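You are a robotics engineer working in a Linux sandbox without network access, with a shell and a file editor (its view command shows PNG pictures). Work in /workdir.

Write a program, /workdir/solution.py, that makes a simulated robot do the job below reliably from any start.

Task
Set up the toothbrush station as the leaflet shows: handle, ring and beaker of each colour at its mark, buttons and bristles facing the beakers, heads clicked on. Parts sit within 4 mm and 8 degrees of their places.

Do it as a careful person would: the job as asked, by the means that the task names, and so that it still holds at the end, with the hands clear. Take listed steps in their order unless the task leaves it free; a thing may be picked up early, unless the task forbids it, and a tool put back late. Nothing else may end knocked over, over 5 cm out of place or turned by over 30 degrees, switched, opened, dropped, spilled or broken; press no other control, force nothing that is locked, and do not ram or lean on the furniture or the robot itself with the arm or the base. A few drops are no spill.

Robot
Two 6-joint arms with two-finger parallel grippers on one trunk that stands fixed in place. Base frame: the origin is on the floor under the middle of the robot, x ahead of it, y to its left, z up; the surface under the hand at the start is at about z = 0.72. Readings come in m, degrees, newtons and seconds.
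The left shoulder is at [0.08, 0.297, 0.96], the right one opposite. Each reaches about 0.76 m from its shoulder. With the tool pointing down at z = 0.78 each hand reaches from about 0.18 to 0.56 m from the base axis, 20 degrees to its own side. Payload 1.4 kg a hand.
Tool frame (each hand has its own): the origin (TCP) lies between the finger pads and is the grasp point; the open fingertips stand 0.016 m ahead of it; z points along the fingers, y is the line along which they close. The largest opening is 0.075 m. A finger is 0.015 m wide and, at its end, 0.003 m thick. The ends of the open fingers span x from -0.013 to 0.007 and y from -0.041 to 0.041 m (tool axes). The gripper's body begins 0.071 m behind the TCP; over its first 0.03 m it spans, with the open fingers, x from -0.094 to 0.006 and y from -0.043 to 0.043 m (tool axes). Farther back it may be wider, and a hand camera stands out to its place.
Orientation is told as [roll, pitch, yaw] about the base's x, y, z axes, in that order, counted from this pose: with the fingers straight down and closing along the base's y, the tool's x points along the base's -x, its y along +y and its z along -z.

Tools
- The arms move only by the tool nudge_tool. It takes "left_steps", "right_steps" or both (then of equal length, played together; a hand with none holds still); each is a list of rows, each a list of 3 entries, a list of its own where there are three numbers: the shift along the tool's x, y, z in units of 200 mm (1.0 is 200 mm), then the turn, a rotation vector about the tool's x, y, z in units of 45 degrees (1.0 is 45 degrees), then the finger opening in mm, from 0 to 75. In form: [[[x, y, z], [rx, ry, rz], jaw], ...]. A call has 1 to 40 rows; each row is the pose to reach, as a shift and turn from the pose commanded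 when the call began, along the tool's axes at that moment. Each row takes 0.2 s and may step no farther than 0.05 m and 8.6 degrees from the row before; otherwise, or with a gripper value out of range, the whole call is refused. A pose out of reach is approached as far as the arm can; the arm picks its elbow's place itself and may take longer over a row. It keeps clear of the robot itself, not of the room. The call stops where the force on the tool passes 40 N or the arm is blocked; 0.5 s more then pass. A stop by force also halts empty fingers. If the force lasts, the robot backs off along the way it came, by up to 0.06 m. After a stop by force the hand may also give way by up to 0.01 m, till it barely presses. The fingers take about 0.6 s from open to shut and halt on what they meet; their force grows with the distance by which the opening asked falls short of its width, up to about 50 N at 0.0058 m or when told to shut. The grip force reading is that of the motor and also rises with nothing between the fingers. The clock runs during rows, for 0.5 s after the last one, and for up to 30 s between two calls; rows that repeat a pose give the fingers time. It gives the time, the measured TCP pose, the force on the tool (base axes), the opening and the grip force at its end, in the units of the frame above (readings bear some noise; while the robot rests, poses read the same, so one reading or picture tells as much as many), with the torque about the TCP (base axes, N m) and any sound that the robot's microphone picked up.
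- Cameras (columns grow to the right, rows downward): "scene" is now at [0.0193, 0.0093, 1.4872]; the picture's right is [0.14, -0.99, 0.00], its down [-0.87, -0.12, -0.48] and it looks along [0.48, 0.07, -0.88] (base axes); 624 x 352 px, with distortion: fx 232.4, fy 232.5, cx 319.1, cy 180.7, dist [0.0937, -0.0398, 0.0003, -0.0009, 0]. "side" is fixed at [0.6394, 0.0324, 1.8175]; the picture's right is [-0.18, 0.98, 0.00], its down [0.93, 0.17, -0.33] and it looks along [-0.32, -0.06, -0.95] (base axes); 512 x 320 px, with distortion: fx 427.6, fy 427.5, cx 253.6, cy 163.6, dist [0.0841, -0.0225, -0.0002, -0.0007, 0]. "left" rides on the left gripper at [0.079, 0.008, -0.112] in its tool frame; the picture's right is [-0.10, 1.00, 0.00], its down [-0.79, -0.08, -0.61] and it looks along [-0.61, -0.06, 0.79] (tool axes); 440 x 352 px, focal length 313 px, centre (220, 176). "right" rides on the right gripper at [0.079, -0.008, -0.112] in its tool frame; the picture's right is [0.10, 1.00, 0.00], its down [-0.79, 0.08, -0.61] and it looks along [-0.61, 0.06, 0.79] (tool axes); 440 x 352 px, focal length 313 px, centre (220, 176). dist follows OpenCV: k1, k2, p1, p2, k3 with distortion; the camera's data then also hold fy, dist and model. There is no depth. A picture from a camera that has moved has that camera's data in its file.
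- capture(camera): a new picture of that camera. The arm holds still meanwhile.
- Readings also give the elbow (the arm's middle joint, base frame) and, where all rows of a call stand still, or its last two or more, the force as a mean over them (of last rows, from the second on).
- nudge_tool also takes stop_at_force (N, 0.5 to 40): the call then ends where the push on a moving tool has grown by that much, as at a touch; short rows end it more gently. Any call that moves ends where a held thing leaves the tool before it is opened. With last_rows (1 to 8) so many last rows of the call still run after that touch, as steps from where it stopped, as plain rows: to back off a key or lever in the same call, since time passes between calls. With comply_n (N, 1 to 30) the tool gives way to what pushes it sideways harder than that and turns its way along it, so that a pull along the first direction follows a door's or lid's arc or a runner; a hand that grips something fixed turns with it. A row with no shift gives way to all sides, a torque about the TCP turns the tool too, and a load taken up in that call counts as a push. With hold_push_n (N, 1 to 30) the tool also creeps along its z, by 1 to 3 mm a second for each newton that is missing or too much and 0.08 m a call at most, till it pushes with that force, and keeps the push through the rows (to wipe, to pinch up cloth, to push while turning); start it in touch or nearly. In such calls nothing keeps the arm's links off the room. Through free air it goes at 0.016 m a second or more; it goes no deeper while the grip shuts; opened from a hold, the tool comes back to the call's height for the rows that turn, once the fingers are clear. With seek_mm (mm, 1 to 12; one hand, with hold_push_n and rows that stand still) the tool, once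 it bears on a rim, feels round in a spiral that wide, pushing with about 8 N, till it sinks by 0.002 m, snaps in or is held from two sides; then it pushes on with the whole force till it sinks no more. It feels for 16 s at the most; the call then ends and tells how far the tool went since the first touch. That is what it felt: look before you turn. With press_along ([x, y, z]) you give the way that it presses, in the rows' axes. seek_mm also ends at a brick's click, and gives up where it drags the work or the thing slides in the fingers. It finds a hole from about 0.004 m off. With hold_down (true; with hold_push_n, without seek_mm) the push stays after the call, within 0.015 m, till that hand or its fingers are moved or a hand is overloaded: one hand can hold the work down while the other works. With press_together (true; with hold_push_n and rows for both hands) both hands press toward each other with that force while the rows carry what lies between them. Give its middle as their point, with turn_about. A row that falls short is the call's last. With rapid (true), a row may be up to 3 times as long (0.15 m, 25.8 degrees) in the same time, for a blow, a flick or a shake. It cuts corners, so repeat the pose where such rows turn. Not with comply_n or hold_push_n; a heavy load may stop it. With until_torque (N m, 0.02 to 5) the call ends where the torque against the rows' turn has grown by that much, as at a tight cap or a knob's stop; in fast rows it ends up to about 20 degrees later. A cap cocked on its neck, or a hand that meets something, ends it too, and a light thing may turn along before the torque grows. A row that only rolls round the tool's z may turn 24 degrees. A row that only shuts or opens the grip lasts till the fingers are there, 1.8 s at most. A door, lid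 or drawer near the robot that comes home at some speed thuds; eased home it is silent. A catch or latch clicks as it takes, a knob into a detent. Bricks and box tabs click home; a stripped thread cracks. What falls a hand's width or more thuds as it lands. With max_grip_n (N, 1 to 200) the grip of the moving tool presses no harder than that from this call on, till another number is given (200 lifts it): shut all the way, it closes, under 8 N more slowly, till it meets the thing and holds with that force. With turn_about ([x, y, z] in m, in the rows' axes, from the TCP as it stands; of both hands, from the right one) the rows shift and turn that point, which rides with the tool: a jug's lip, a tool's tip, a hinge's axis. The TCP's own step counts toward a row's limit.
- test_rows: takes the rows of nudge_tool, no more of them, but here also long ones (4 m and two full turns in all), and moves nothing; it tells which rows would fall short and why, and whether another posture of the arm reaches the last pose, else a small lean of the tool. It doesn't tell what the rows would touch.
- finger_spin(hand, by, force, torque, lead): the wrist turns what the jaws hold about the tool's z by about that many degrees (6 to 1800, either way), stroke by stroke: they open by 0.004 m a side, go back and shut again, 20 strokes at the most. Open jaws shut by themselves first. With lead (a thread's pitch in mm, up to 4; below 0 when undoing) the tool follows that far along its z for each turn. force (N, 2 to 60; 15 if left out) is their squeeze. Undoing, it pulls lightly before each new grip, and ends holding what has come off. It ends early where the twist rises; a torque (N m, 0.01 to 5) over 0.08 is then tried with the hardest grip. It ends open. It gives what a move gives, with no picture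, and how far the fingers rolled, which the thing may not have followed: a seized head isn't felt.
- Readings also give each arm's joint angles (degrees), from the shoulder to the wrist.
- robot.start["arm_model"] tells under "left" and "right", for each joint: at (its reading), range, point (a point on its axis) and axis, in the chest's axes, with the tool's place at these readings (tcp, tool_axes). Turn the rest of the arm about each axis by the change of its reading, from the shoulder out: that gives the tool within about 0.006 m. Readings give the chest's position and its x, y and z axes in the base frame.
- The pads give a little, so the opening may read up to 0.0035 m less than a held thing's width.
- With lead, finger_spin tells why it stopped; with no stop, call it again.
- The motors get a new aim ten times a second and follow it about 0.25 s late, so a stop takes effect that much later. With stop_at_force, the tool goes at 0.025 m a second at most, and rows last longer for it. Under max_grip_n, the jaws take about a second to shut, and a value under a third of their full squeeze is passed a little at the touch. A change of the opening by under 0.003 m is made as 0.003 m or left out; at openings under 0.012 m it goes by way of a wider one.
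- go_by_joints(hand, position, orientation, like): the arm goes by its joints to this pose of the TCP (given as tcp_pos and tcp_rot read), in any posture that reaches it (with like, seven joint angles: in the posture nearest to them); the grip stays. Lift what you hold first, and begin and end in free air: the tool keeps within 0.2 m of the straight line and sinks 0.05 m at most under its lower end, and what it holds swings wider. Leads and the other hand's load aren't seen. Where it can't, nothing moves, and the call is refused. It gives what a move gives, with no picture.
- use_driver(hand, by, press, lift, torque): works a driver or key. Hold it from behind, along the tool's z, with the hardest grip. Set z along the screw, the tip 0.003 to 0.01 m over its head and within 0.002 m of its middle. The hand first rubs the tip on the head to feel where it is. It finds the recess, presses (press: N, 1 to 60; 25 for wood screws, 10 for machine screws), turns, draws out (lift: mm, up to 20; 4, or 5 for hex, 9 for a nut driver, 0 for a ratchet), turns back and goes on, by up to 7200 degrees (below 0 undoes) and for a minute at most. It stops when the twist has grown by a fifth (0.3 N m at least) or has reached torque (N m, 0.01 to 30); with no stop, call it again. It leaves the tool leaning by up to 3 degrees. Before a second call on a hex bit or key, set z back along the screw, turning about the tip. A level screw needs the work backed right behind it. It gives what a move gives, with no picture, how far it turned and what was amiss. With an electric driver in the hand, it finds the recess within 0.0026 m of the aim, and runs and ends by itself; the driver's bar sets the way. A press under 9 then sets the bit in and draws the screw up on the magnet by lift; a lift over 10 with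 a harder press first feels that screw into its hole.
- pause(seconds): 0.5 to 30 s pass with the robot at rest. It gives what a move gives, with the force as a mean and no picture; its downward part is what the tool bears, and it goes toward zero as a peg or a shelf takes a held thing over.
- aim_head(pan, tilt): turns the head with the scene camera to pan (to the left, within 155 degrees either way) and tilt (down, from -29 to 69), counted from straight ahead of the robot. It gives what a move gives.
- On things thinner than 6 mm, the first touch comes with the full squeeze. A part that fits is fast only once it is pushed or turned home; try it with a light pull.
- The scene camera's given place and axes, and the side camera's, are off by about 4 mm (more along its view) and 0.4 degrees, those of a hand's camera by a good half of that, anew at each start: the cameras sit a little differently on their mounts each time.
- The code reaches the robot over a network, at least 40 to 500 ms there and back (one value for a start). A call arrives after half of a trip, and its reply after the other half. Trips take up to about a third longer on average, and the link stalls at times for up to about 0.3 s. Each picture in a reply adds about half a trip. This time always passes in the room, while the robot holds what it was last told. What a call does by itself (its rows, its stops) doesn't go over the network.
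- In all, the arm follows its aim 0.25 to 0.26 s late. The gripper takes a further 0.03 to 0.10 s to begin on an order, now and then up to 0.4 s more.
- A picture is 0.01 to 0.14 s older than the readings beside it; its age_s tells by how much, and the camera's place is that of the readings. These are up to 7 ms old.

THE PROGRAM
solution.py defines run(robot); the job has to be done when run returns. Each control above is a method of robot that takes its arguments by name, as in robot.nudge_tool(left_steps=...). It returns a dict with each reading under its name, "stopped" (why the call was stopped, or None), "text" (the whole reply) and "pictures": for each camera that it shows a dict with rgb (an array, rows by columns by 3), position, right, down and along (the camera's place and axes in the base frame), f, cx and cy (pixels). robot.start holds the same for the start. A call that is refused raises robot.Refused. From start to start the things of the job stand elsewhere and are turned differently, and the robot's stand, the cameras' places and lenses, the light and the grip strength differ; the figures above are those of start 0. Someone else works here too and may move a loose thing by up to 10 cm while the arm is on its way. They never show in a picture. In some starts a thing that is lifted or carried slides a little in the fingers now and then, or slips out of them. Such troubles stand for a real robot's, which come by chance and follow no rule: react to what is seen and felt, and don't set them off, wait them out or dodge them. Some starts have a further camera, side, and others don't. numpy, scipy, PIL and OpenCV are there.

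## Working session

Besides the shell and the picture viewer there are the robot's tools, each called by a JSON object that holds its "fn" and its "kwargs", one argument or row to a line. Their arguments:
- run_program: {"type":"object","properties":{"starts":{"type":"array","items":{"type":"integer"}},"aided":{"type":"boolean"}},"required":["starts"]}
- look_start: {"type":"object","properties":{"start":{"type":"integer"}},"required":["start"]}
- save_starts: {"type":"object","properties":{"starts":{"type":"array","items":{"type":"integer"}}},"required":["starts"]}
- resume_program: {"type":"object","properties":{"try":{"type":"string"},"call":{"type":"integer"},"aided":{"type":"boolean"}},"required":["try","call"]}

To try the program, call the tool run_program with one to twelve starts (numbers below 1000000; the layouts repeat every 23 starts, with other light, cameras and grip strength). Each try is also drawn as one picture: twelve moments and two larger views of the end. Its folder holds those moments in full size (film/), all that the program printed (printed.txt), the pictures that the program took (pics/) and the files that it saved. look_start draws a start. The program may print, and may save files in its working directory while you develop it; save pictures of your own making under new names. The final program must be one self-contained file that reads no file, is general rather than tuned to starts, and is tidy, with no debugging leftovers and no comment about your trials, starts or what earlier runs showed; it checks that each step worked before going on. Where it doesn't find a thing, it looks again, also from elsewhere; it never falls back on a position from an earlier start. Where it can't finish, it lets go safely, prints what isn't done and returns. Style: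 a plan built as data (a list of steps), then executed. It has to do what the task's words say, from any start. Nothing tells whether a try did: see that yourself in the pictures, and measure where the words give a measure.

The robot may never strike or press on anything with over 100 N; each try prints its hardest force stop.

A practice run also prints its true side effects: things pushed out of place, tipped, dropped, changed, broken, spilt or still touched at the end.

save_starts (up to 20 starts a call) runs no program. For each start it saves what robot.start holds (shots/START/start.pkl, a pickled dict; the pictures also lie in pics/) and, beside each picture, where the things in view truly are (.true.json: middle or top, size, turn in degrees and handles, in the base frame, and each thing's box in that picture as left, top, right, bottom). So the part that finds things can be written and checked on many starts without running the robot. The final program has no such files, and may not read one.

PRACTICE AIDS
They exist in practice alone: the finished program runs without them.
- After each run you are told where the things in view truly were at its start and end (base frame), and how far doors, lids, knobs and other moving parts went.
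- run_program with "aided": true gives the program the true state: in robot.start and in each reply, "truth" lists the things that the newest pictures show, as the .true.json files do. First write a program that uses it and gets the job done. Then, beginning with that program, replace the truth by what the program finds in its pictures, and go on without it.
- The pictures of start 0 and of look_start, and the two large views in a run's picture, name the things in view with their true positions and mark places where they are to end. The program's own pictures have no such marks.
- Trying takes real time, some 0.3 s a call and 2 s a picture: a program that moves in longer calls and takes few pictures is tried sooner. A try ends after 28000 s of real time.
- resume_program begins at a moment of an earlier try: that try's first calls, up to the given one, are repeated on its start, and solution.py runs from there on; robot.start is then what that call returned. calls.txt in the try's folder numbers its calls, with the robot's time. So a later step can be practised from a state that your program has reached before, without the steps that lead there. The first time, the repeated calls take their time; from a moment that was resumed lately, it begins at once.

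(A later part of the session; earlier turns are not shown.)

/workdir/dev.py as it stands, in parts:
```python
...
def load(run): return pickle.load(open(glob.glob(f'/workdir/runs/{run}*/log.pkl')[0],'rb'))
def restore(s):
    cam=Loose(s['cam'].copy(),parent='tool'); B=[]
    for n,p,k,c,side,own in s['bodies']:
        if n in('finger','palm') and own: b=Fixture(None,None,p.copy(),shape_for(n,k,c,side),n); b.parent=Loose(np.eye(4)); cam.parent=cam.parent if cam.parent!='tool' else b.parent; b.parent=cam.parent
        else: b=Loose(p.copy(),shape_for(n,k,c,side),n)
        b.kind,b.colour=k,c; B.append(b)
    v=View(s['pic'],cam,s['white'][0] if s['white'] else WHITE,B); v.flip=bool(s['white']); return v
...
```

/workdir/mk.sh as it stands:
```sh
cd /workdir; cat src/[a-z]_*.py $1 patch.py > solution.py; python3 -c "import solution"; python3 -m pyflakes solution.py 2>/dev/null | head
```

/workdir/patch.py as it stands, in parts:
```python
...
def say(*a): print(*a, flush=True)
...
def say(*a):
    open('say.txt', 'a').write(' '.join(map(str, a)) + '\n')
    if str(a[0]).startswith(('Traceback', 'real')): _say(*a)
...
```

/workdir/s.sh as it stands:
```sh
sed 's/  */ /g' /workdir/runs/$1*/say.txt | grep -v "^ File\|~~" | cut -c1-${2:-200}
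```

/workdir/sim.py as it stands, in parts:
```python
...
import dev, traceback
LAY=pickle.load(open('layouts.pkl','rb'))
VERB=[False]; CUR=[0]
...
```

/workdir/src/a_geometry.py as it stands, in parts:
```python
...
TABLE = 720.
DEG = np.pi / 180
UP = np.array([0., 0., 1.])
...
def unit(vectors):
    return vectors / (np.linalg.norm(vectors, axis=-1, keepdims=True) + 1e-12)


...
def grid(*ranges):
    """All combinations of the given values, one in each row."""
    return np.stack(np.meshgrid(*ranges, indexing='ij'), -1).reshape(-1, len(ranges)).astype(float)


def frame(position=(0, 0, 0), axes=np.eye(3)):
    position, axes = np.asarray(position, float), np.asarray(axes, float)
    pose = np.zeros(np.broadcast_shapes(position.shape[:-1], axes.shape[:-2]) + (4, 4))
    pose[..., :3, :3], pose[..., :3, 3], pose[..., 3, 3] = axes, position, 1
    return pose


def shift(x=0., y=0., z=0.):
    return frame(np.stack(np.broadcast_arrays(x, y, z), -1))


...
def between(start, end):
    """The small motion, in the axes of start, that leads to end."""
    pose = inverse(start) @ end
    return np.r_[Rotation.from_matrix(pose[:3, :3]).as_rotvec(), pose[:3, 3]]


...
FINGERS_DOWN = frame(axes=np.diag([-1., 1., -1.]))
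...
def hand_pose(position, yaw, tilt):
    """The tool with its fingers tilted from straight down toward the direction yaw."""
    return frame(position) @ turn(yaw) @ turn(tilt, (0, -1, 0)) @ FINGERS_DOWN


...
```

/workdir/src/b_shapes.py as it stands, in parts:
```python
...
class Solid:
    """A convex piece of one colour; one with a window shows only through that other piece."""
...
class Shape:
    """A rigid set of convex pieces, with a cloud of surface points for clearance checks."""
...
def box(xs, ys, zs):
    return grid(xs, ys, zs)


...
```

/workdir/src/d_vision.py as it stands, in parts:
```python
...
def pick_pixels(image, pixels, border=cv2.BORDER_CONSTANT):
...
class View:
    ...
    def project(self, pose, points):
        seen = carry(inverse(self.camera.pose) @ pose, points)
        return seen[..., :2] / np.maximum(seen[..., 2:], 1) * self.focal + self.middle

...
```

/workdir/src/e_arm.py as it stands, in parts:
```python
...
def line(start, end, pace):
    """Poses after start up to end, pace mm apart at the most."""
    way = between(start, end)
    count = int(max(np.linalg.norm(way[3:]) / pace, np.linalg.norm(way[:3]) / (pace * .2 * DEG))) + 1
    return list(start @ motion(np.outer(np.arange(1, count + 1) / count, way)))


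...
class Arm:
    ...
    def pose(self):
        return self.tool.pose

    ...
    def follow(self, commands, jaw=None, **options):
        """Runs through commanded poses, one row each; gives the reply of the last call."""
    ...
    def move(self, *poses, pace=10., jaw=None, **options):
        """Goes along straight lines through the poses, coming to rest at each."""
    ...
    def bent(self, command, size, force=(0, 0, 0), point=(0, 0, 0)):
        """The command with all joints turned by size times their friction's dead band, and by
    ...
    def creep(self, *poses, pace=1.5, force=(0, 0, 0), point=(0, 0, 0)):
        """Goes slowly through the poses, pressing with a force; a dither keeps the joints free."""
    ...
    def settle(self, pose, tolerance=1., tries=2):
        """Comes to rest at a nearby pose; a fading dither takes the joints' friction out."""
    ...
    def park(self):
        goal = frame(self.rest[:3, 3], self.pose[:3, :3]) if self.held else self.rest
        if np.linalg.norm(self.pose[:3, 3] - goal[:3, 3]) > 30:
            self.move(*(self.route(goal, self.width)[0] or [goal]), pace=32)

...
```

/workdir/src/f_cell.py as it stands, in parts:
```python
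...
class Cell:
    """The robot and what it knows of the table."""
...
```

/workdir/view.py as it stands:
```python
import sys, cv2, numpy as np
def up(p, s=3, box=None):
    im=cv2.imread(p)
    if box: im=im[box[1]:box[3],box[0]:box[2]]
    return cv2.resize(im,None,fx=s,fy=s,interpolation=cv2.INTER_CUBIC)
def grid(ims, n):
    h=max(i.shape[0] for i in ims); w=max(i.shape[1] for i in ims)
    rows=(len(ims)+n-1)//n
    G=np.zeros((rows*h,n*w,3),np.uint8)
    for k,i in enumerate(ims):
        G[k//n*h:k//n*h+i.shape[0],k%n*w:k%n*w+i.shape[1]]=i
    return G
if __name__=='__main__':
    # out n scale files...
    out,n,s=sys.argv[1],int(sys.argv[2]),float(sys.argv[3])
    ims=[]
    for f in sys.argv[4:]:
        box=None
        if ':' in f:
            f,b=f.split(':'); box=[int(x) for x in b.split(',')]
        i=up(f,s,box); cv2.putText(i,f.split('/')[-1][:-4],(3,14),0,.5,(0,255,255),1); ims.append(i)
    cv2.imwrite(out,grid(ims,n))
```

```bash
cd /workdir; rm -f v/a.png; python3 dev.py 021_start13 6 2 93:blue\ head:70:120 94:blue\ head:70:120 96:blue\ head:70:120 97:blue\ head:70:120 125:green\ head:70:120 128:green\ head:70:120 98:blue\ head:70:80 129:green\ head:70:80 149:green\ head:70:80; python3 - <<'EOF'
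from dev import *
for run in ('021_start13','021_start0','021_start7'):
    L=load(run); C=L['calls']
    for i,(n,k,a,rep,cmds) in enumerate(C[:-1]):
        if k!='nudge_tool': continue
        cmd=C[i+1][4][0]
        ax=Rotation.from_euler('xyz',rep['left_tcp_rot'],degrees=True).as_matrix(); P=frame(np.array(rep['left_tcp_pos'])*1e3,ax)@FINGERS_DOWN
        w=between(P,cmd)
        if rep['left_contact_force'][2]>9 or rep['stopped']: print(run[-2:],n,round(np.linalg.norm(w[3:]),1),round(np.linalg.norm(w[:3])/DEG,1),rep['left_contact_force'],'snap' in rep['text'],(rep['stopped'] or '')[:50])
EOF
```

```text
13 325 79.8 13.7 [0.0, 0.6, 10.9] False 
13 326 99.4 17.2 [-0.4, 0.4, 13.2] False 
13 327 1.1 0.0 [0.3, -0.2, 0.2] False stopped in row 11 (left hand): the arm was blocked
13 343 70.1 11.5 [-0.8, 0.7, 10.8] False 
13 344 90.9 15.8 [-0.7, 0.0, 13.6] False 
13 345 0.9 0.0 [-0.3, -0.2, -0.6] False stopped in row 11 (left hand): the arm was blocked
13 360 69.3 11.6 [-0.3, 1.0, 11.1] False 
13 361 90.0 15.5 [-0.4, 0.4, 12.9] False 
13 362 0.9 0.0 [0.5, -0.1, -0.6] False stopped in row 11 (left hand): the arm was blocked
13 378 70.1 11.6 [-1.8, 0.8, 9.9] False 
13 379 90.6 15.5 [-2.5, 0.1, 13.2] False 
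13 380 0.9 0.0 [0.5, -0.2, 1.1] False stopped in row 11 (left hand): the arm was blocked
13 395 71.2 11.8 [-0.2, 0.0, 11.5] False 
13 396 90.9 15.5 [-2.2, 0.6, 15.0] False 
13 397 0.9 0.0 [0.9, -0.3, -0.3] False stopped in row 11 (left hand): the arm was blocked
13 426 65.9 10.7 [-0.3, 0.9, 10.3] False 
13 427 82.2 14.1 [-0.8, 0.2, 12.5] True 
13 454 84.6 13.9 [1.8, -0.7, 11.2] False 
13 455 1.1 0.0 [0.4, 0.5, 0.8] False stopped in row 13 (left hand): the arm was blocked
13 470 83.4 14.0 [0.4, -1.4, 10.4] False 
13 471 1.1 0.0 [-0.3, -0.6, 1.4] False stopped in row 12 (left hand): the arm was blocked
13 487 1.0 0.0 [-0.1, -0.5, 2.3] False stopped in row 12 (left hand): the arm was blocked
13 508 50.7 6.5 [-0.5, 1.1, 9.8] False 
13 520 67.4 9.9 [-2.5, 1.5, 9.4] False 
13 524 72.9 11.3 [-1.5, 1.1, 9.8] False 
13 528 76.3 11.9 [0.7, -0.2, 10.0] False 
13 542 0.9 0.0 [-9.1, -2.0, 20.6] False 
13 543 0.9 0.0 [-0.2, 0.5, 0.8] False stopped in row 3 (left hand): the force on the too
13 544 0.9 0.0 [-18.7, 1.9, 32.8] False 
13 545 0.9 0.0 [-1.6, -0.5, 2.3] False stopped in row 2 (left hand): the force on the too
13 546 0.9 0.0 [-17.1, 3.3, 32.0] False 
13 648 0.9 0.0 [-7.3, 6.8, 13.2] False 
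13 666 0.9 0.0 [-5.5, 13.5, 16.5] False 
13 685 0.9 0.0 [-5.6, 17.1, 10.9] False 
t0 288 58.4 11.0 [0.5, -0.2, 10.8] False 
t0 289 69.2 13.1 [-1.1, -0.4, 11.4] True 
t0 325 60.3 10.8 [0.2, -0.8, 11.3] False 
t0 326 75.5 13.7 [-0.6, -0.4, 13.1] False 
t0 327 89.8 16.6 [-1.2, 0.6, 16.5] False 
t0 328 104.5 19.5 [-0.3, 0.4, 18.5] False 
t0 345 62.1 11.3 [0.7, 0.0, 10.6] False 
t0 346 77.1 14.2 [-0.6, -0.3, 12.3] False 
t0 347 92.4 17.1 [0.0, 1.2, 15.3] False 
t0 348 107.0 19.9 [-0.8, 1.3, 17.4] False 
t0 365 60.5 11.0 [-1.2, 0.7, 9.6] False 
t0 366 75.2 13.5 [-1.2, 0.3, 13.5] False 
t0 367 89.9 16.2 [-1.0, 1.1, 15.7] False 
t0 368 104.8 19.3 [0.7, 0.3, 18.2] False 
t0 385 60.8 11.0 [0.3, 0.6, 11.0] False 
t0 386 75.2 13.9 [0.5, 0.5, 13.0] False 
t0 387 90.2 16.7 [-1.0, 0.4, 14.9] False 
t0 388 105.5 19.5 [-1.1, 1.1, 18.3] False 
t0 404 61.2 11.3 [-0.5, 0.6, 10.0] False 
t0 405 76.0 14.0 [0.1, -1.2, 12.7] False 
t0 406 90.9 16.7 [-0.3, 0.8, 15.9] False 
t0 407 105.7 19.5 [-0.9, -0.6, 18.5] False 
t0 435 66.4 11.7 [0.1, -0.4, 10.9] False 
t0 436 79.4 14.3 [0.0, 0.3, 12.2] True 
t0 477 63.7 10.9 [-0.5, 2.1, 9.3] False 
t0 478 77.9 13.7 [3.1, -3.9, 11.7] True 
t7 329 85.5 13.5 [1.9, -0.3, 11.0] False 
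t7 330 100.2 16.4 [0.6, -0.3, 13.5] False 
t7 331 115.6 19.4 [1.1, -0.2, 17.3] False 
t7 348 83.9 13.4 [-0.6, 0.2, 11.0] False 
t7 349 99.3 15.9 [-0.6, 0.8, 14.1] False 
t7 350 114.8 18.8 [1.8, -0.1, 17.8] False 
t7 370 0.8 0.0 [1.5, -0.7, -0.6] False stopped in row 10 (left hand): the arm was blocked
t7 407 69.5 11.9 [-0.3, -0.9, 11.6] False 
t7 408 83.6 14.5 [-1.1, 0.6, 11.6] True 
t7 440 0.8 0.0 [-0.2, 0.0, 1.5] False stopped in row 15 (left hand): the arm was blocked
t7 456 77.4 12.6 [4.5, -5.0, 9.5] False 
t7 457 1.0 0.0 [4.3, -3.4, 0.3] False stopped in row 12 (left hand): the arm was blocked
t7 481 69.9 11.1 [-2.1, 2.1, 9.2] False 
t7 482 0.8 0.0 [2.0, -2.6, 0.7] False stopped in row 12 (left hand): the arm was blocked
t7 499 0.9 0.0 [2.8, -1.9, 0.5] False stopped in row 12 (left hand): the arm was blocked
t7 515 71.0 11.7 [0.3, -0.8, 9.2] False 
t7 516 1.0 0.0 [2.7, -2.5, -1.3] False stopped in row 12 (left hand): the arm was blocked
```

View /workdir/v/a.png

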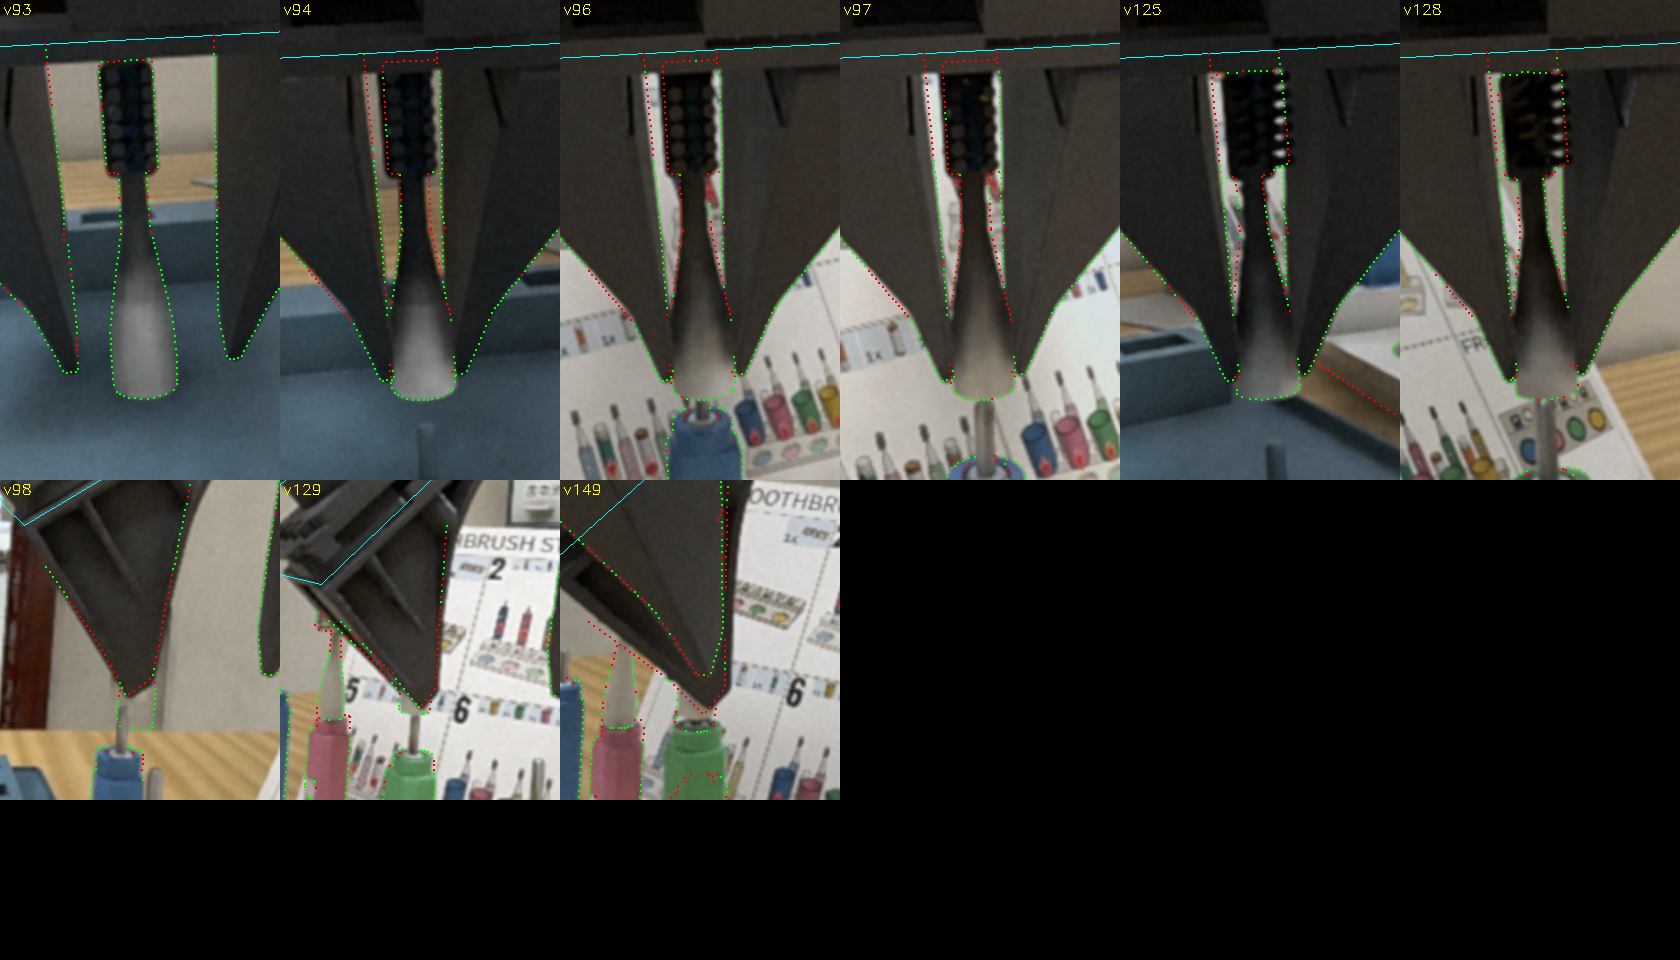

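```bash
cd /workdir; cat > exp6.py <<'EOF'


def run(robot):
    cell = Cell(robot); arm = cell.arms[0]
    for a in cell.arms: a.park()
    tip = np.array([0, 0, 14.]); spot = hand_pose((420, -100, TABLE + 40), -45, 44)
    def rep(tag, r):
        w = between(arm.tool.reading, arm.command)
        say(tag, 'lag', round(np.linalg.norm(w[3:])), round(np.linalg.norm(w[:3]) / DEG, 1), arm.force, arm.pose[:3, 3], r['stopped'], r['text'][-170:].replace('\n', '|') if 'hold' in tag else '')
    def touch():
        arm.move(shift(z=40) @ spot, pace=25, jaw=0); arm.settle(spot)
        arm.creep(shift(z=-45) @ spot, pace=2.5); rep('touch', dict(stopped=None, text=''))
        g = spot.copy(); g[2, 3] = arm.pose[2, 3]; return g
    for name, forces in (('big', (6, 10, 14, 18, 22, 26)), ('small', np.arange(4, 27, 1.5))):
        g = touch()
        for f in forces:
            r = arm.creep(g, pace=4, force=-f * UP, point=tip); rep(f'{name} {f}', r)
            if r['stopped']: break
        arm.creep(g, pace=6)
    g = touch()
    r = arm.creep(g, pace=4, force=-22 * UP, point=tip); rep('once 22', r)
    arm.creep(g, pace=6)
    g = touch()
    r = arm.creep(g, pace=4, force=-8 * UP, point=tip); rep('pre 8', r)
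    for f in (12, 16, 20):
        way = (arm.bent(arm.command, 0, -UP, tip) - arm.command)[:3, 3]
        r = arm.follow([arm.command] * 15, hold_push_n=f, press_along=(unit(way) @ arm.command[:3, :3]).tolist()); rep(f'hold {f}', r)
    say(r['text'])
EOF
sh mk.sh exp6.py
```

```text
(no output)
```

{"fn": "run_program", "kwargs": {
  "starts": [13],
  "aided": true
}}

```text
start 13: the program ran to its end; ended at 127 s after 34 calls; force stops 0; side effects: none; picture: runs/022_start13/film.png
truly, at the start (base frame, m): toothbrush station base middle [0.549, -0.004, 0.737], turned -91.0 degrees; blue brush handle middle [0.57, 0.284, 0.796], turned -90.0 degrees; blue marker ring middle [0.431, 0.372, 0.729], turned -99.0 degrees; pink brush handle middle [0.57, 0.408, 0.796], turned -90.0 degrees; pink marker ring middle [0.39, 0.222, 0.729], turned -90.0 degrees; green brush handle middle [0.57, 0.222, 0.796], turned -90.0 degrees; green marker ring middle [0.428, 0.421, 0.729], turned 66.0 degrees; yellow brush handle middle [0.57, 0.346, 0.796], turned -90.0 degrees; yellow marker ring middle [0.437, 0.241, 0.729], turned -43.0 degrees; blue rinsing beaker middle [0.485, -0.37, 0.764], turned -90.0 degrees; pink rinsing beaker middle [0.39, -0.26, 0.764], turned -90.0 degrees; green rinsing beaker middle [0.485, -0.26, 0.764], turned -90.0 degrees; yellow rinsing beaker middle [0.39, -0.37, 0.764], turned -90.0 degrees; mint toothpaste dispenser middle [0.578, -0.39, 0.779], turned -90.0 degrees; sand timer middle [0.578, -0.315, 0.766], turned -90.0 degrees; orange toothpaste dispenser middle [0.578, -0.24, 0.779], turned -90.0 degrees
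truly, at the end (base frame, m): toothbrush station base middle [0.549, -0.004, 0.737], turned -91.0 degrees; blue brush handle middle [0.57, 0.284, 0.796], turned -90.0 degrees; blue marker ring middle [0.431, 0.372, 0.729], turned -99.0 degrees; pink brush handle middle [0.57, 0.408, 0.796], turned -90.0 degrees; pink marker ring middle [0.39, 0.222, 0.729], turned -90.0 degrees; green brush handle middle [0.57, 0.222, 0.796], turned -90.0 degrees; green marker ring middle [0.428, 0.421, 0.729], turned 66.0 degrees; yellow brush handle middle [0.57, 0.346, 0.796], turned -90.0 degrees; yellow marker ring middle [0.437, 0.241, 0.729], turned -43.0 degrees; blue rinsing beaker middle [0.485, -0.37, 0.764], turned -90.0 degrees; pink rinsing beaker middle [0.39, -0.26, 0.764], turned -90.0 degrees; green rinsing beaker middle [0.485, -0.26, 0.764], turned -90.0 degrees; yellow rinsing beaker middle [0.39, -0.37, 0.764], turned -90.0 degrees; mint toothpaste dispenser middle [0.578, -0.39, 0.779], turned -90.0 degrees; sand timer middle [0.578, -0.315, 0.766], turned -90.0 degrees; orange toothpaste dispenser middle [0.578, -0.24, 0.779], turned -90.0 degrees
real 83s cpu 1s
```

```bash
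cd /workdir; sh s.sh 022 300
```

```text
touch lag 18 0.3 [-6.9 8.1 11.8] [ 420.3 -100.3 733.5] None 
big 6 lag 52 8.4 [-0.9 -0.8 6. ] [419.2 -99.4 733.1] None 
big 10 lag 85 13.9 [-0.5 1.9 7.4] [417.3 -99.6 732. ] None 
 #8 STOPPED stopped in row 14 (left hand): the arm was blocked (hand on something outside); the commanded pose is now the measured one
big 14 lag 0 0.0 [ 0.1 -0.2 -2. ] [ 424.1 -104.4 738.5] stopped in row 14 (left hand): the arm was blocked (hand on something outside); the commanded pose is now the measured one 
touch lag 14 2.5 [-7.1 8.2 11.4] [419.1 -99.4 733.7] None 
small 4.0 lag 24 3.2 [-0.5 0.2 3.4] [418.3 -99. 733.6] None 
small 5.5 lag 37 5.5 [0.7 0.4 4.6] [418.3 -98.6 733.1] None 
small 7.0 lag 50 8.1 [0.8 0.7 5.9] [418.2 -97.9 732.7] None 
small 8.5 lag 63 10.1 [ 0.2 -0.9 7.1] [417.5 -98. 732.4] None 
small 10.0 lag 75 12.2 [1.2 0. 9.2] [416.8 -97.4 731.5] None 
 #19 STOPPED stopped in row 9 (left hand): the arm was blocked (hand on something outside); the commanded pose is now the measured one
small 11.5 lag 0 0.0 [ 0.3 -0.4 -0.4] [ 422.1 -102.9 737.6] stopped in row 9 (left hand): the arm was blocked (hand on something outside); the commanded pose is now the measured one 
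touch lag 13 2.0 [-6.7 7.1 11.6] [ 420.2 -100.6 733.5] None 
 #25 STOPPED stopped in row 40 (left hand): the arm was blocked (hand on something outside); the commanded pose is now the measured one
once 22 lag 0 0.0 [-0.9 0. 0.1] [ 421.4 -101.7 735.4] stopped in row 40 (left hand): the arm was blocked (hand on something outside); the commanded pose is now the measured one 
touch lag 13 2.7 [-5.6 5.5 11.6] [ 419.3 -100.1 733.5] None 
pre 8 lag 59 9.5 [ 1.2 -0.6 5.2] [417.4 -99. 732.2] None 
 #32 STOPPED stopped in row 15 (left hand): the arm was blocked (hand on something outside); the commanded pose is now the measured one
hold 12 lag 0 0.0 [ 0.6 -0.4 -1.8] [ 420.6 -102.5 738.5] stopped in row 15 (left hand): the arm was blocked (hand on something outside); the commanded pose is now the measured one 0]]|head pan, tilt: [5.5, 59.3]|stops so far: 4|stopped in row 15 (left hand): the arm was blocked (hand on something ou
hold 16 lag 11 3.2 [-0.3 1.8 21.4] [413. -94.9 741.6] None 0.0, -110.0]|chest position: [-0.0001, -0.0001, 0.9599]|chest axes: [[1.0, 0.0, 0.0003], [0.0, 1.0, 0.0], [-0.0003, 0.0, 1.0]]|head pan, tilt: [5.5, 59.3]|stops so far: 4
hold 20 lag 14 4.9 [-2.4 2.9 29. ] [412. -94.2 745.6] None , -110.0]|chest position: [-0.0002, 0.0, 0.9599]|chest axes: [[1.0, 0.0, 0.0004], [0.0, 1.0, -0.0001], [-0.0004, 0.0001, 1.0]]|head pan, tilt: [5.5, 59.3]|stops so far: 4
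time_s: 126.4
left_tcp_pos: [0.412, -0.0942, 0.7456]
left_tcp_rot: [-2.8, -60.3, -42.8]
left_contact_force: [-2.4, 2.9, 29.0]
left_mean force: [-1.94, 2.86, 27.68]
left_torque: [3.5, 3.53, -0.13]
left_width: 0.0
left_finger_force: 40.4
left_joint angles: [48.7, 50.9, 0.0, 115.4, -46.7, 92.3, 2.9]
left_elbow: [0.2081, 0.1309, 1.1261]
right_tcp_pos: [0.3292, -0.4002, 1.0292]
right_tcp_rot: [0.0, -24.8, -10.4]
right_contact_force: [0.3, 0.5, -0.5]
right_mean force: [-0.12, 0.07, -0.02]
right_torque: [-0.02, 0.03, -0.02]
right_width: 0.0751
right_finger_force: 0.1
right_joint angles: [-21.6, -8.8, 0.0, 102.2, 62.3, 85.3, -10.2]
right_elbow: [0.0409, -0.292, 1.221]
left joints allow a turn about the tool's z of: [120.0, -110.0]
chest position: [-0.0002, 0.0, 0.9599]
chest axes: [[1.0, 0.0, 0.0004], [0.0, 1.0, -0.0001], [-0.0004, 0.0001, 1.0]]
head pan, tilt: [5.5, 59.3]
stops so far: 4
real 83s cpu 1s
```

```bash
cd /workdir; f() { sh s.sh $1 190 | sed -E 's/(blue|pink|green|yellow) (handle)/\1H/g' | awk "$2" | cut -c1-150; }; f 021_start3 '/blue ring 0/,/blue ring 3/'; f 021_start7 '/yellow ring 0/,/yellow ring 1/';  f 021_start7 '/blue head 0/,/blue head 2/'; f 021_start7 '/green head 0/,/green head 2/'
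```

```text
== set in the blue ring 0 82s
 grasp 2.4 36 30.0 60.0
 + finger n101 0.98 x1 d0.1; finger n100 0.97 x1 d0.2
 #43 v16 L: blue ring n35 0.89 x0 d1.2
 #46 v17 L: blue ring n41 0.76 x2 d1.0
 miss [ 0. 1.4 -5.6] width 0.0 18.90849999981893
! set in the blue ring the fingers missed the blue ring #50
== set in the blue ring 1 104s
 vantage 24.0 380.0 55.0 18.0
 #52 v18 L: 
 found blue ring [400.7 403.3 723.6] -92 err [ 3.7 8.3 -1.4]
 grasp 2.4 36 70.0 20.0
 #54 v19 L: blue ring n37 0.62 x0/n37 0.65 x0 d1.7
 #57 v20 L: blue ring MISS n42 0.55 x4/n41 0.61 x0 d3.2
 miss [ 0.4 -2.2 -4.9] width 14.4 18.90849999981893
! set in the blue ring the blue ring slipped out of the fingers #60
== set in the blue ring 2 130s
 vantage 0.0 380.0 55.0 0.0
! set in the blue ring the left hand fell short of its goal #61
== set in the blue ring 3 132s
== set in the yellow ring 0 579s
 grasp 2.4 44 30.0 40.0
 #254 v76 L: base n101 0.93 x1 d1.2; yellow ring n32 0.68 x0/n32 0.71 x0 d1.0
 #257 v77 L: yellow ring n35 0.70 x1/n36 0.68 x0 d2.9
 miss [-0.9 -0.9 -0.4] width 10.3 18.90849999981893
! set in the yellow ring the fingers missed the yellow ring #261
== set in the yellow ring 1 598s
== set in the blue head 0 668s
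 grasp 13 36 90.0 0.0
 #295 v89 L: base MISS n120 0.50 x2/n81 0.68 x5 d17.8; blue head n97 0.88 x3 d1.4
 #298 v90 L: blue head n120 0.75 x2 d0.9
 miss [-1.3 0.4 -0.2] width 13.2 14.20640448295228
 #302 v91 L: blue head n117 0.79 x3 d0.6
 vantage 72.0 260.0 12.0 0.0
 #304 v92 R: blueH MISS n41 0.49 x0/n52 0.62 x2 d1.1; pinkH n28 0.89 x2 d1.2
! set in the blue head the blueH is no longer where it was #304
== set in the blue head 1 690s
overview True [510.5 15.1 720. ] -94 err [3.5 3.1 0. ]
 vantage 56.0 360.0 55.0 0.0
 #310 v94 R: base n617 0.91 x1 d6.5
 vantage 8.0 320.0 55.0 0.0
 + finger n103 0.96 x0 d0.2; finger n103 0.95 x1 d0.2
 #312 v95 R: base n752 0.87 x0 d0.5
 vantage 72.0 260.0 12.0 0.0
 + finger n104 0.97 x0 d0.1; finger n103 0.98 x0 d0.2
 #315 v96 R: blueH n45 0.82 x0 d0.7; pinkH n29 0.86 x0 d0.3
 #317 v97 L: base n111 1.00 x3 d1.8; blueH n85 1.00 x1 d0.5; pinkH n98 0.86 x0 d0.1; greenH n55 0.91 x0 d0.1; blue head n121 0.83 x2 d0.2
 #320 v98 L: blueH n54 0.96 x1 d0.6; pinkH n86 0.80 x1 d0.4; blue head n121 0.86 x1 d0.2
 #322 v99 R: blueH n45 0.84 x0 d0.2; pinkH n27 0.85 x0 d0.1; blue head n13 0.62 x0/n27 0.85 x16 d14.4
 above [-0.7 0. 21. ] rot [-0.1 -0.1 -0. ]
 peck [0. 0.] -> [-0.2 -0.8 8.4] [-1.1 0.5 -0.6]
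 down [ 0.2 0.3 -0.3] [ 0.8 -0.8 0.3]
 push 6 [ -1.6 -3.7 -11.5] [-1.2 0.3 0. ] [ 1.8 -1. 3.7]
 push 10 [ -1.9 -4.8 -12.3] [-1.3 0.5 0. ] [0.1 0.9 5.7]
 push 13 [ -2.1 -4. -13. ] [-1.1 0.5 -0. ] [0. 0.4 8.5]
 push 16 [ -2.2 -4.3 -13.9] [-1.5 0.7 0.2] [ 1.9 -0.3 11. ]
 push 19 [ -2.6 -5.4 -14.5] [-1.5 0.9 0.1] [ 0.6 -0.3 13.5]
 push 22 [ -3.1 -5.4 -15. ] [-1.4 0.7 0.1] [ 1.1 -0.2 17.3]
 eased [-0.4 0.6 -2.3] [ 0.1 -0.4 -0.6]
! set in the blue head the blue head does not go home #333
== set in the blue head 2 765s
== set in the green head 0 948s
 grasp 13 36 80.0 0.0
 #414 v120 L: green head MISS n18 0.33 x3/n3 0.00 x1 d2.6
! set in the green head the green head is no longer where it was #414
== set in the green head 1 956s
 vantage 8.0 340.0 55.0 0.0
 #417 v121 L: base n176 0.78 x1 d0.7
 found green head [480.1 342.5 724.4] -91 
 grasp 13 36 70.0 0.0
! set in the green head the left hand has no clear way #417
== set in the green head 2 966s
```

```bash
cd /workdir; rm -f v/*.png; python3 dev.py 021_start3 4 3 16:blue\ ring:60:50 17:blue\ ring:60:50 19:blue\ ring:60:50 20:blue\ ring:60:50; mv v/a.png v/1.png;  python3 dev.py 021_start7 4 3 76:yellow\ ring:60:50 77:yellow\ ring:60:50 92:blue\ handle:60:70 120:green\ head:60:70; python3 -c "
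import cv2; from view import grid as t
cv2.imwrite('v/a.png',t([cv2.imread('v/1.png'),cv2.imread('v/a.png')],1))"; python3 dev.py 021_start7 2 1 120 121 >/dev/null; mv v/a.png v/b.png;  python3 dev.py 021_start7 4 3 76:yellow\ ring:60:50 77:yellow\ ring:60:50 92:blue\ handle:60:70; python3 -c "
import cv2; from view import grid as t
cv2.imwrite('v/a.png',t([cv2.imread('v/1.png'),cv2.imread('v/a.png'),cv2.imread('v/b.png')],1))"
```

```text
(no output)
```

View /workdir/v/a.png

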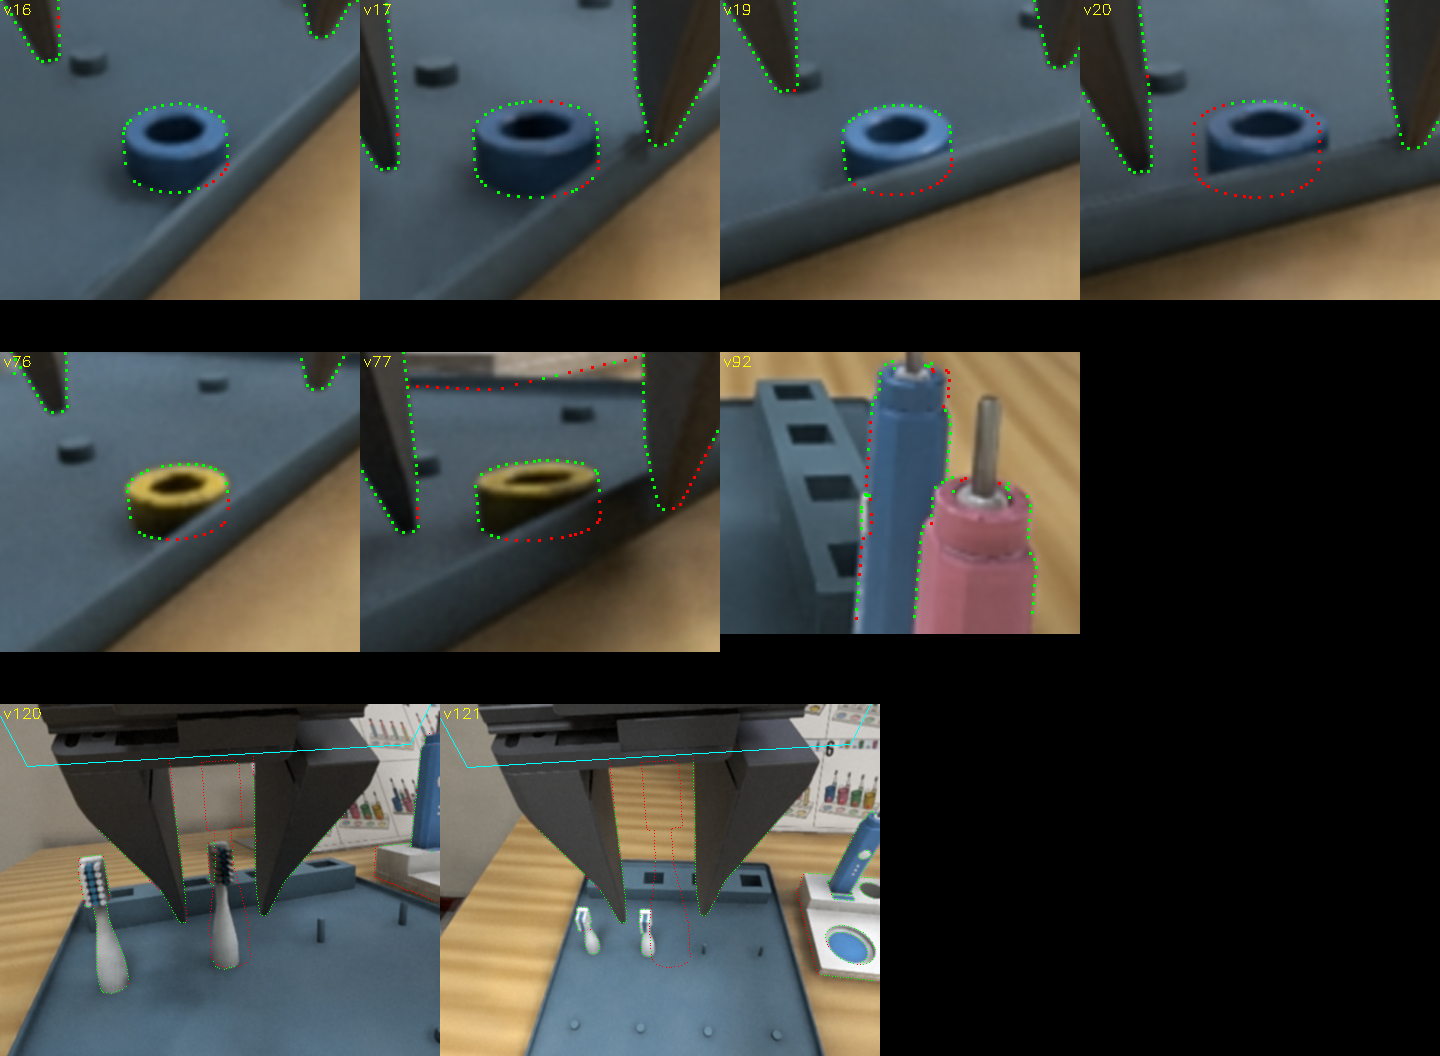

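```bash
cd /workdir; python3 - <<'EOF'
from dev import *
LAY=pickle.load(open('layouts.pkl','rb'))
for k in range(23):
    T=LAY[k]; H=np.array([t['centre'] for n,t in T.items() if 'handle' in n])*1e3; c=H[:,:2].mean(0)
    print(k,c.round(),'sp',H[:,0].std().round(1),[ (int(t['centre'][0]*1e3-c[0]),int(t['centre'][1]*1e3-c[1]),int(t['centre'][2]*1e3-720)) for n,t in T.items() if 'ring' in n], {t['yaw'] for n,t in T.items() if 'handle' in n})
L=load('021_start0'); ims=[]
for k in (5,6,7,10):
    v=restore(L['views'][k]); G=grid(np.arange(150,600,.7),np.arange(150,520,.7)*(1 if k<7 else -1),(730,))
    im=pick_pixels(v.rgb,v.project(np.eye(4),G)).reshape(len(np.arange(150,600,.7)),-1,3)
    im=np.ascontiguousarray(np.uint8(np.clip(im*260,0,255))[::-1,::(-1 if k<7 else 1),::-1])
    for x in range(200,600,50): r=int((600-x)/.7); cv2.line(im,(0,r),(12,r),(0,255,255),1); cv2.putText(im,str(x),(12,r+4),0,.4,(0,255,255),1)
    for y in range(200,520,50): c=int((520-y)/.7) if k<7 else int((y-150)/.7); cv2.line(im,(c,0),(c,12),(0,255,255),1); cv2.putText(im,str(y),(c-12,24),0,.4,(0,255,255),1)
    ims.append(im)
cv2.imwrite('v/a.png',tiles(ims,4))
EOF
```

```text
0 [470. 315.] sp 0.0 [(-134, -3, 9), (-180, -93, 9), (-161, 156, 4), (-145, -47, 9)] {-90.0}
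1 [465. 314.] sp 2.2 [(-219, 34, 9), (-189, -78, 9), (-159, 63, 9), (-139, -45, 9)] {-88.0}
2 [470. 265.] sp 0.0 [(-134, 65, 9), (-193, -68, 9), (-159, 112, 9), (-130, 3, 9)] {-90.0}
3 [620. 365.] sp 0.0 [(-220, 55, 9), (-137, -103, 9), (-129, 85, 9), (-209, -37, 9)] {-90.0}
4 [520. 215.] sp 0.0 [(-208, 30, 9), (-200, -90, 9), (-204, 94, 9), (-162, -57, 9)] {-90.0}
5 [570. 365.] sp 0.0 [(-132, 7, 9), (-154, -102, 9), (-203, 101, 9), (-206, -50, 9)] {-90.0}
6 [564. 268.] sp 2.2 [(-199, 57, 9), (-200, -73, 9), (-215, 125, 9), (-148, -17, 9)] {-92.0}
7 [570. 315.] sp 0.0 [(-135, 17, 9), (-210, -73, 9), (-215, 81, 9), (-223, -10, 9)] {-90.0}
8 [620. 415.] sp 0.0 [(-134, 52, 9), (-180, -93, 9), (-136, 88, 9), (-196, -53, 9)] {-90.0}
9 [620. 415.] sp 0.0 [(-180, 31, 9), (-218, -66, 9), (-137, 70, 9), (-152, -14, 9)] {-90.0}
10 [520. 415.] sp 0.0 [(-192, 39, 9), (-223, -58, 9), (-207, 106, 9), (-138, 16, 9)] {-90.0}
11 [470. 405.] sp 0.5 [(-214, 38, 9), (-185, -57, 9), (-221, 107, 9), (-138, -9, 9)] {-90.0}
12 [620. 415.] sp 0.0 [(-203, 8, 9), (-188, -75, 9), (-173, 62, 9), (-159, -13, 9)] {-90.0}
13 [570. 315.] sp 0.0 [(-139, 57, 9), (-180, -93, 9), (-142, 106, 9), (-133, -74, 9)] {-90.0}
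14 [470. 365.] sp 0.0 [(-139, 117, 9)] {-90.0}
15 [570. 265.] sp 0.0 [(-182, 68, 9), (-219, -68, 9), (-147, 110, 9), (-146, -4, 9)] {-90.0}
16 [520. 315.] sp 0.0 [(-222, 39, 9), (-202, -71, 9), (-180, 93, 9), (-154, -54, 9)] {-90.0}
17 [618. 269.] sp 0.5 [(-140, 25, 9), (-193, -65, 9), (-157, 88, 9), (-188, -21, 9)] {-90.0}
18 [470. 265.] sp 0.0 [(-245, 3, 4), (-135, -75, 9), (-220, 57, 9), (-208, -34, 9)] {-90.0}
19 [520. 365.] sp 0.0 [(-221, 36, 9), (-222, -54, 9), (-204, 129, 10), (-153, 7, 9)] {-90.0}
20 [570. 315.] sp 0.0 [(-215, 45, 9), (-181, -76, 9), (-160, 60, 9), (-147, -15, 9)] {-90.0}
21 [570. 315.] sp 0.0 [(-217, 10, 9), (-180, -93, 9), (-129, 103, 9), (-142, -30, 9)] {-90.0}
22 [558. 266.] sp 1.8 [(-142, -1, 9), (-214, -103, 9), (-148, 110, 9), (-203, -26, 9)] {-88.0}
```

View /workdir/v/a.png

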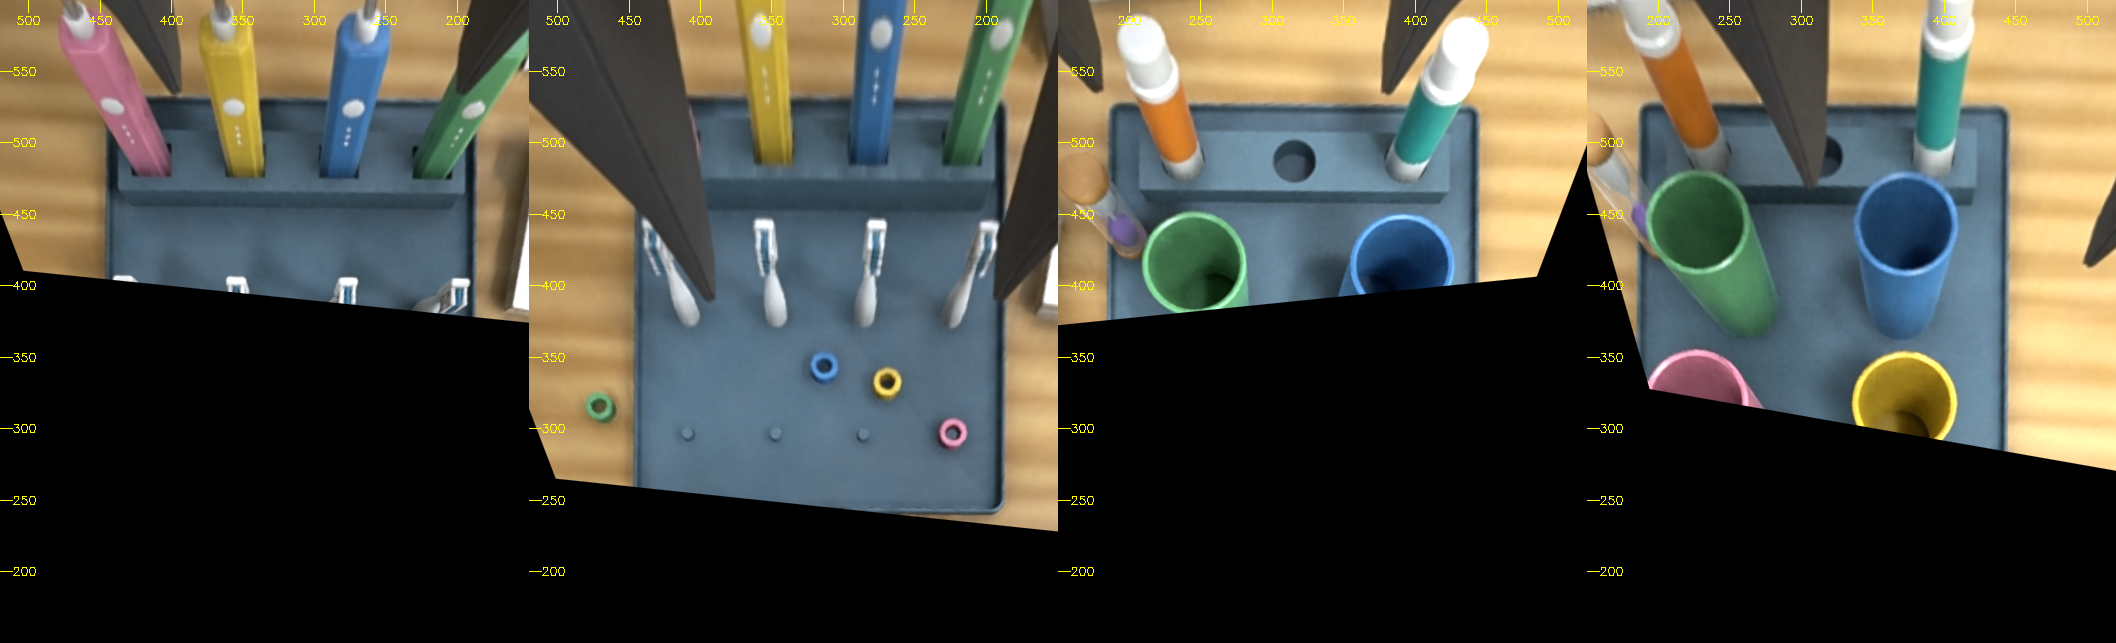

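```bash
cd /workdir; python3 - <<'EOF'
from dev import *
LAY=pickle.load(open('layouts.pkl','rb'))
print(LAY[19]['green marker ring'], LAY[6]['green marker ring'])
for k in range(23):
    T=LAY[k]; odd=[(n.split()[0]+' '+n.split()[-1],np.round(np.array(t['foot_top_z'])*1e3-720).tolist()) for n,t in T.items() if abs(t['foot_top_z'][0]*1e3-725)>.9 and 'base' not in n]
    t=T.get('sand timer'); d=[x for n,x in T.items() if 'dispenser' in n]
    c=np.mean([x['centre'] for x in d],0)*1e3
    print(k,odd,'timer',(np.array(t['centre'])*1e3-c)[:2].round() if t else None, [(np.array(x['centre'])*1e3-c)[:2].round().tolist() for n,x in T.items() if 'beaker' in n and not any(np.linalg.norm((np.array(x['centre'])*1e3-c)[:2]-q)<14 for q in ((-93,55),(-93,-55),(-188,55),(-188,-55)))])
# tray heights by two-view fit
def tray(colour,D):
    w,n,f,h=D['w'],D['n'],D['f'],D['h']
    return Shape([Solid('tray',np.array([(x,y,z) for z in (0,h) for x,y in ((-w,n+D['c']),(-w+D['c'],n),(w-D['c'],n),(w,n+D['c']),(w,f-D['c']),(w-D['c'],f),(-w+D['c'],f),(-w,f-D['c']))])),
                  Solid('tray',box((-D['rw'],D['rw']),(-D['rd'],D['rd']),(5,D['rh'])))])
L=load('021_start7')
for k in (5,76):
    v=restore(L['views'][k]); px=v.project(np.eye(4),np.array([[420.,300,725],[520,330,725],[400,400,725]])); print(px.round(),cv2.cvtColor(pick_pixels(v.rgb,px)[None],cv2.COLOR_RGB2HSV))
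EOF
ls shots/19/pics
```

```text
{'name': 'green marker ring', 'centre': [0.316, 0.494, 0.73], 'size': [0.019, 0.019, 0.008], 'yaw': 135.0, 'tilt': 0, 'foot_top_z': [0.726, 0.734]} {'name': 'green marker ring', 'centre': [0.349, 0.393, 0.729], 'size': [0.019, 0.019, 0.008], 'yaw': -70.0, 'tilt': 0, 'foot_top_z': [0.725, 0.733]}
0 [('green ring', [0.0, 8.0])] timer [-49. 114.] []
1 [] timer [0. 0.] []
2 [] timer [0. 0.] []
3 [] timer [ 0. -0.] []
4 [] timer [0. 0.] []
5 [] timer [0. 0.] []
6 [] timer [-0.  0.] []
7 [] timer [1. 0.] []
8 [] timer [-0.  0.] []
9 [] timer [0. 0.] []
10 [] timer [0. 0.] []
11 [] timer [-0.  0.] []
12 [] timer [0. 0.] []
13 [] timer [0. 0.] []
14 [] timer [-41. 113.] []
15 [('sand timer', [6.0, 88.0])] timer [33. 11.] []
16 [] timer [0. 0.] []
17 [('sand timer', [6.0, 88.0])] timer [33. 12.] []
18 [('blue ring', [0.0, 8.0])] timer [0. 0.] []
19 [('green ring', [6.0, 14.0])] timer [0. 0.] []
20 [] timer [0. 0.] []
21 [] timer [0. 0.] []
22 [] timer [0. 0.] []
[[207.  36.]
 [244. 121.]
 [317.   1.]] [[[203.87   0.34   0.72]
  [202.78   0.34   0.53]
  [204.33   0.33   0.73]]]
[[298. 114.]
 [413. 116.]
 [446.  26.]] [[[204.93   0.28   0.55]
  [192.65   0.04   0.59]
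  [  0.     0.     0.  ]]]
000_left.json
000_left.png
000_left.true.json
000_right.json
000_right.png
000_right.true.json
000_scene.json
000_scene.png
000_scene.true.json
000_side.json
000_side.png
000_side.true.json
```

```bash
cd /workdir; python3 - <<'EOF'
import json,cv2,glob,numpy as np
from view import grid as t
ims=[]
for k,name in ((19,'green marker ring'),(6,'green marker ring'),(15,'sand timer'),(17,'sand timer'),(18,'blue marker ring')):
    for f in glob.glob(f'shots/{k}/pics/*.true.json'):
        J=json.load(open(f)); J=J['things'] if isinstance(J,dict) else J
        for x in J:
            if x['name']==name:
                b=[v for kk,v in x.items() if 'box' in kk][0]; im=cv2.imread(f.replace('.true.json','.png')); c=(int(b[0]+b[2])//2,int(b[1]+b[3])//2); r=max(14,int(b[3]-b[1]),int(b[2]-b[0]))
                im=cv2.copyMakeBorder(im,r,r,r,r,0)[c[1]:c[1]+2*r,c[0]:c[0]+2*r]; im=cv2.resize(im,(260,260),interpolation=cv2.INTER_CUBIC); cv2.putText(im,f'{k} {f.split("_")[-1][:5]}',(3,14),0,.5,(0,255,255),1); ims.append(im)
cv2.imwrite('v/a.png',t(ims,6))
EOF
```

```text
Traceback (most recent call last):
  File "<stdin>", line 9, in <module>
IndexError: list index out of range
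```

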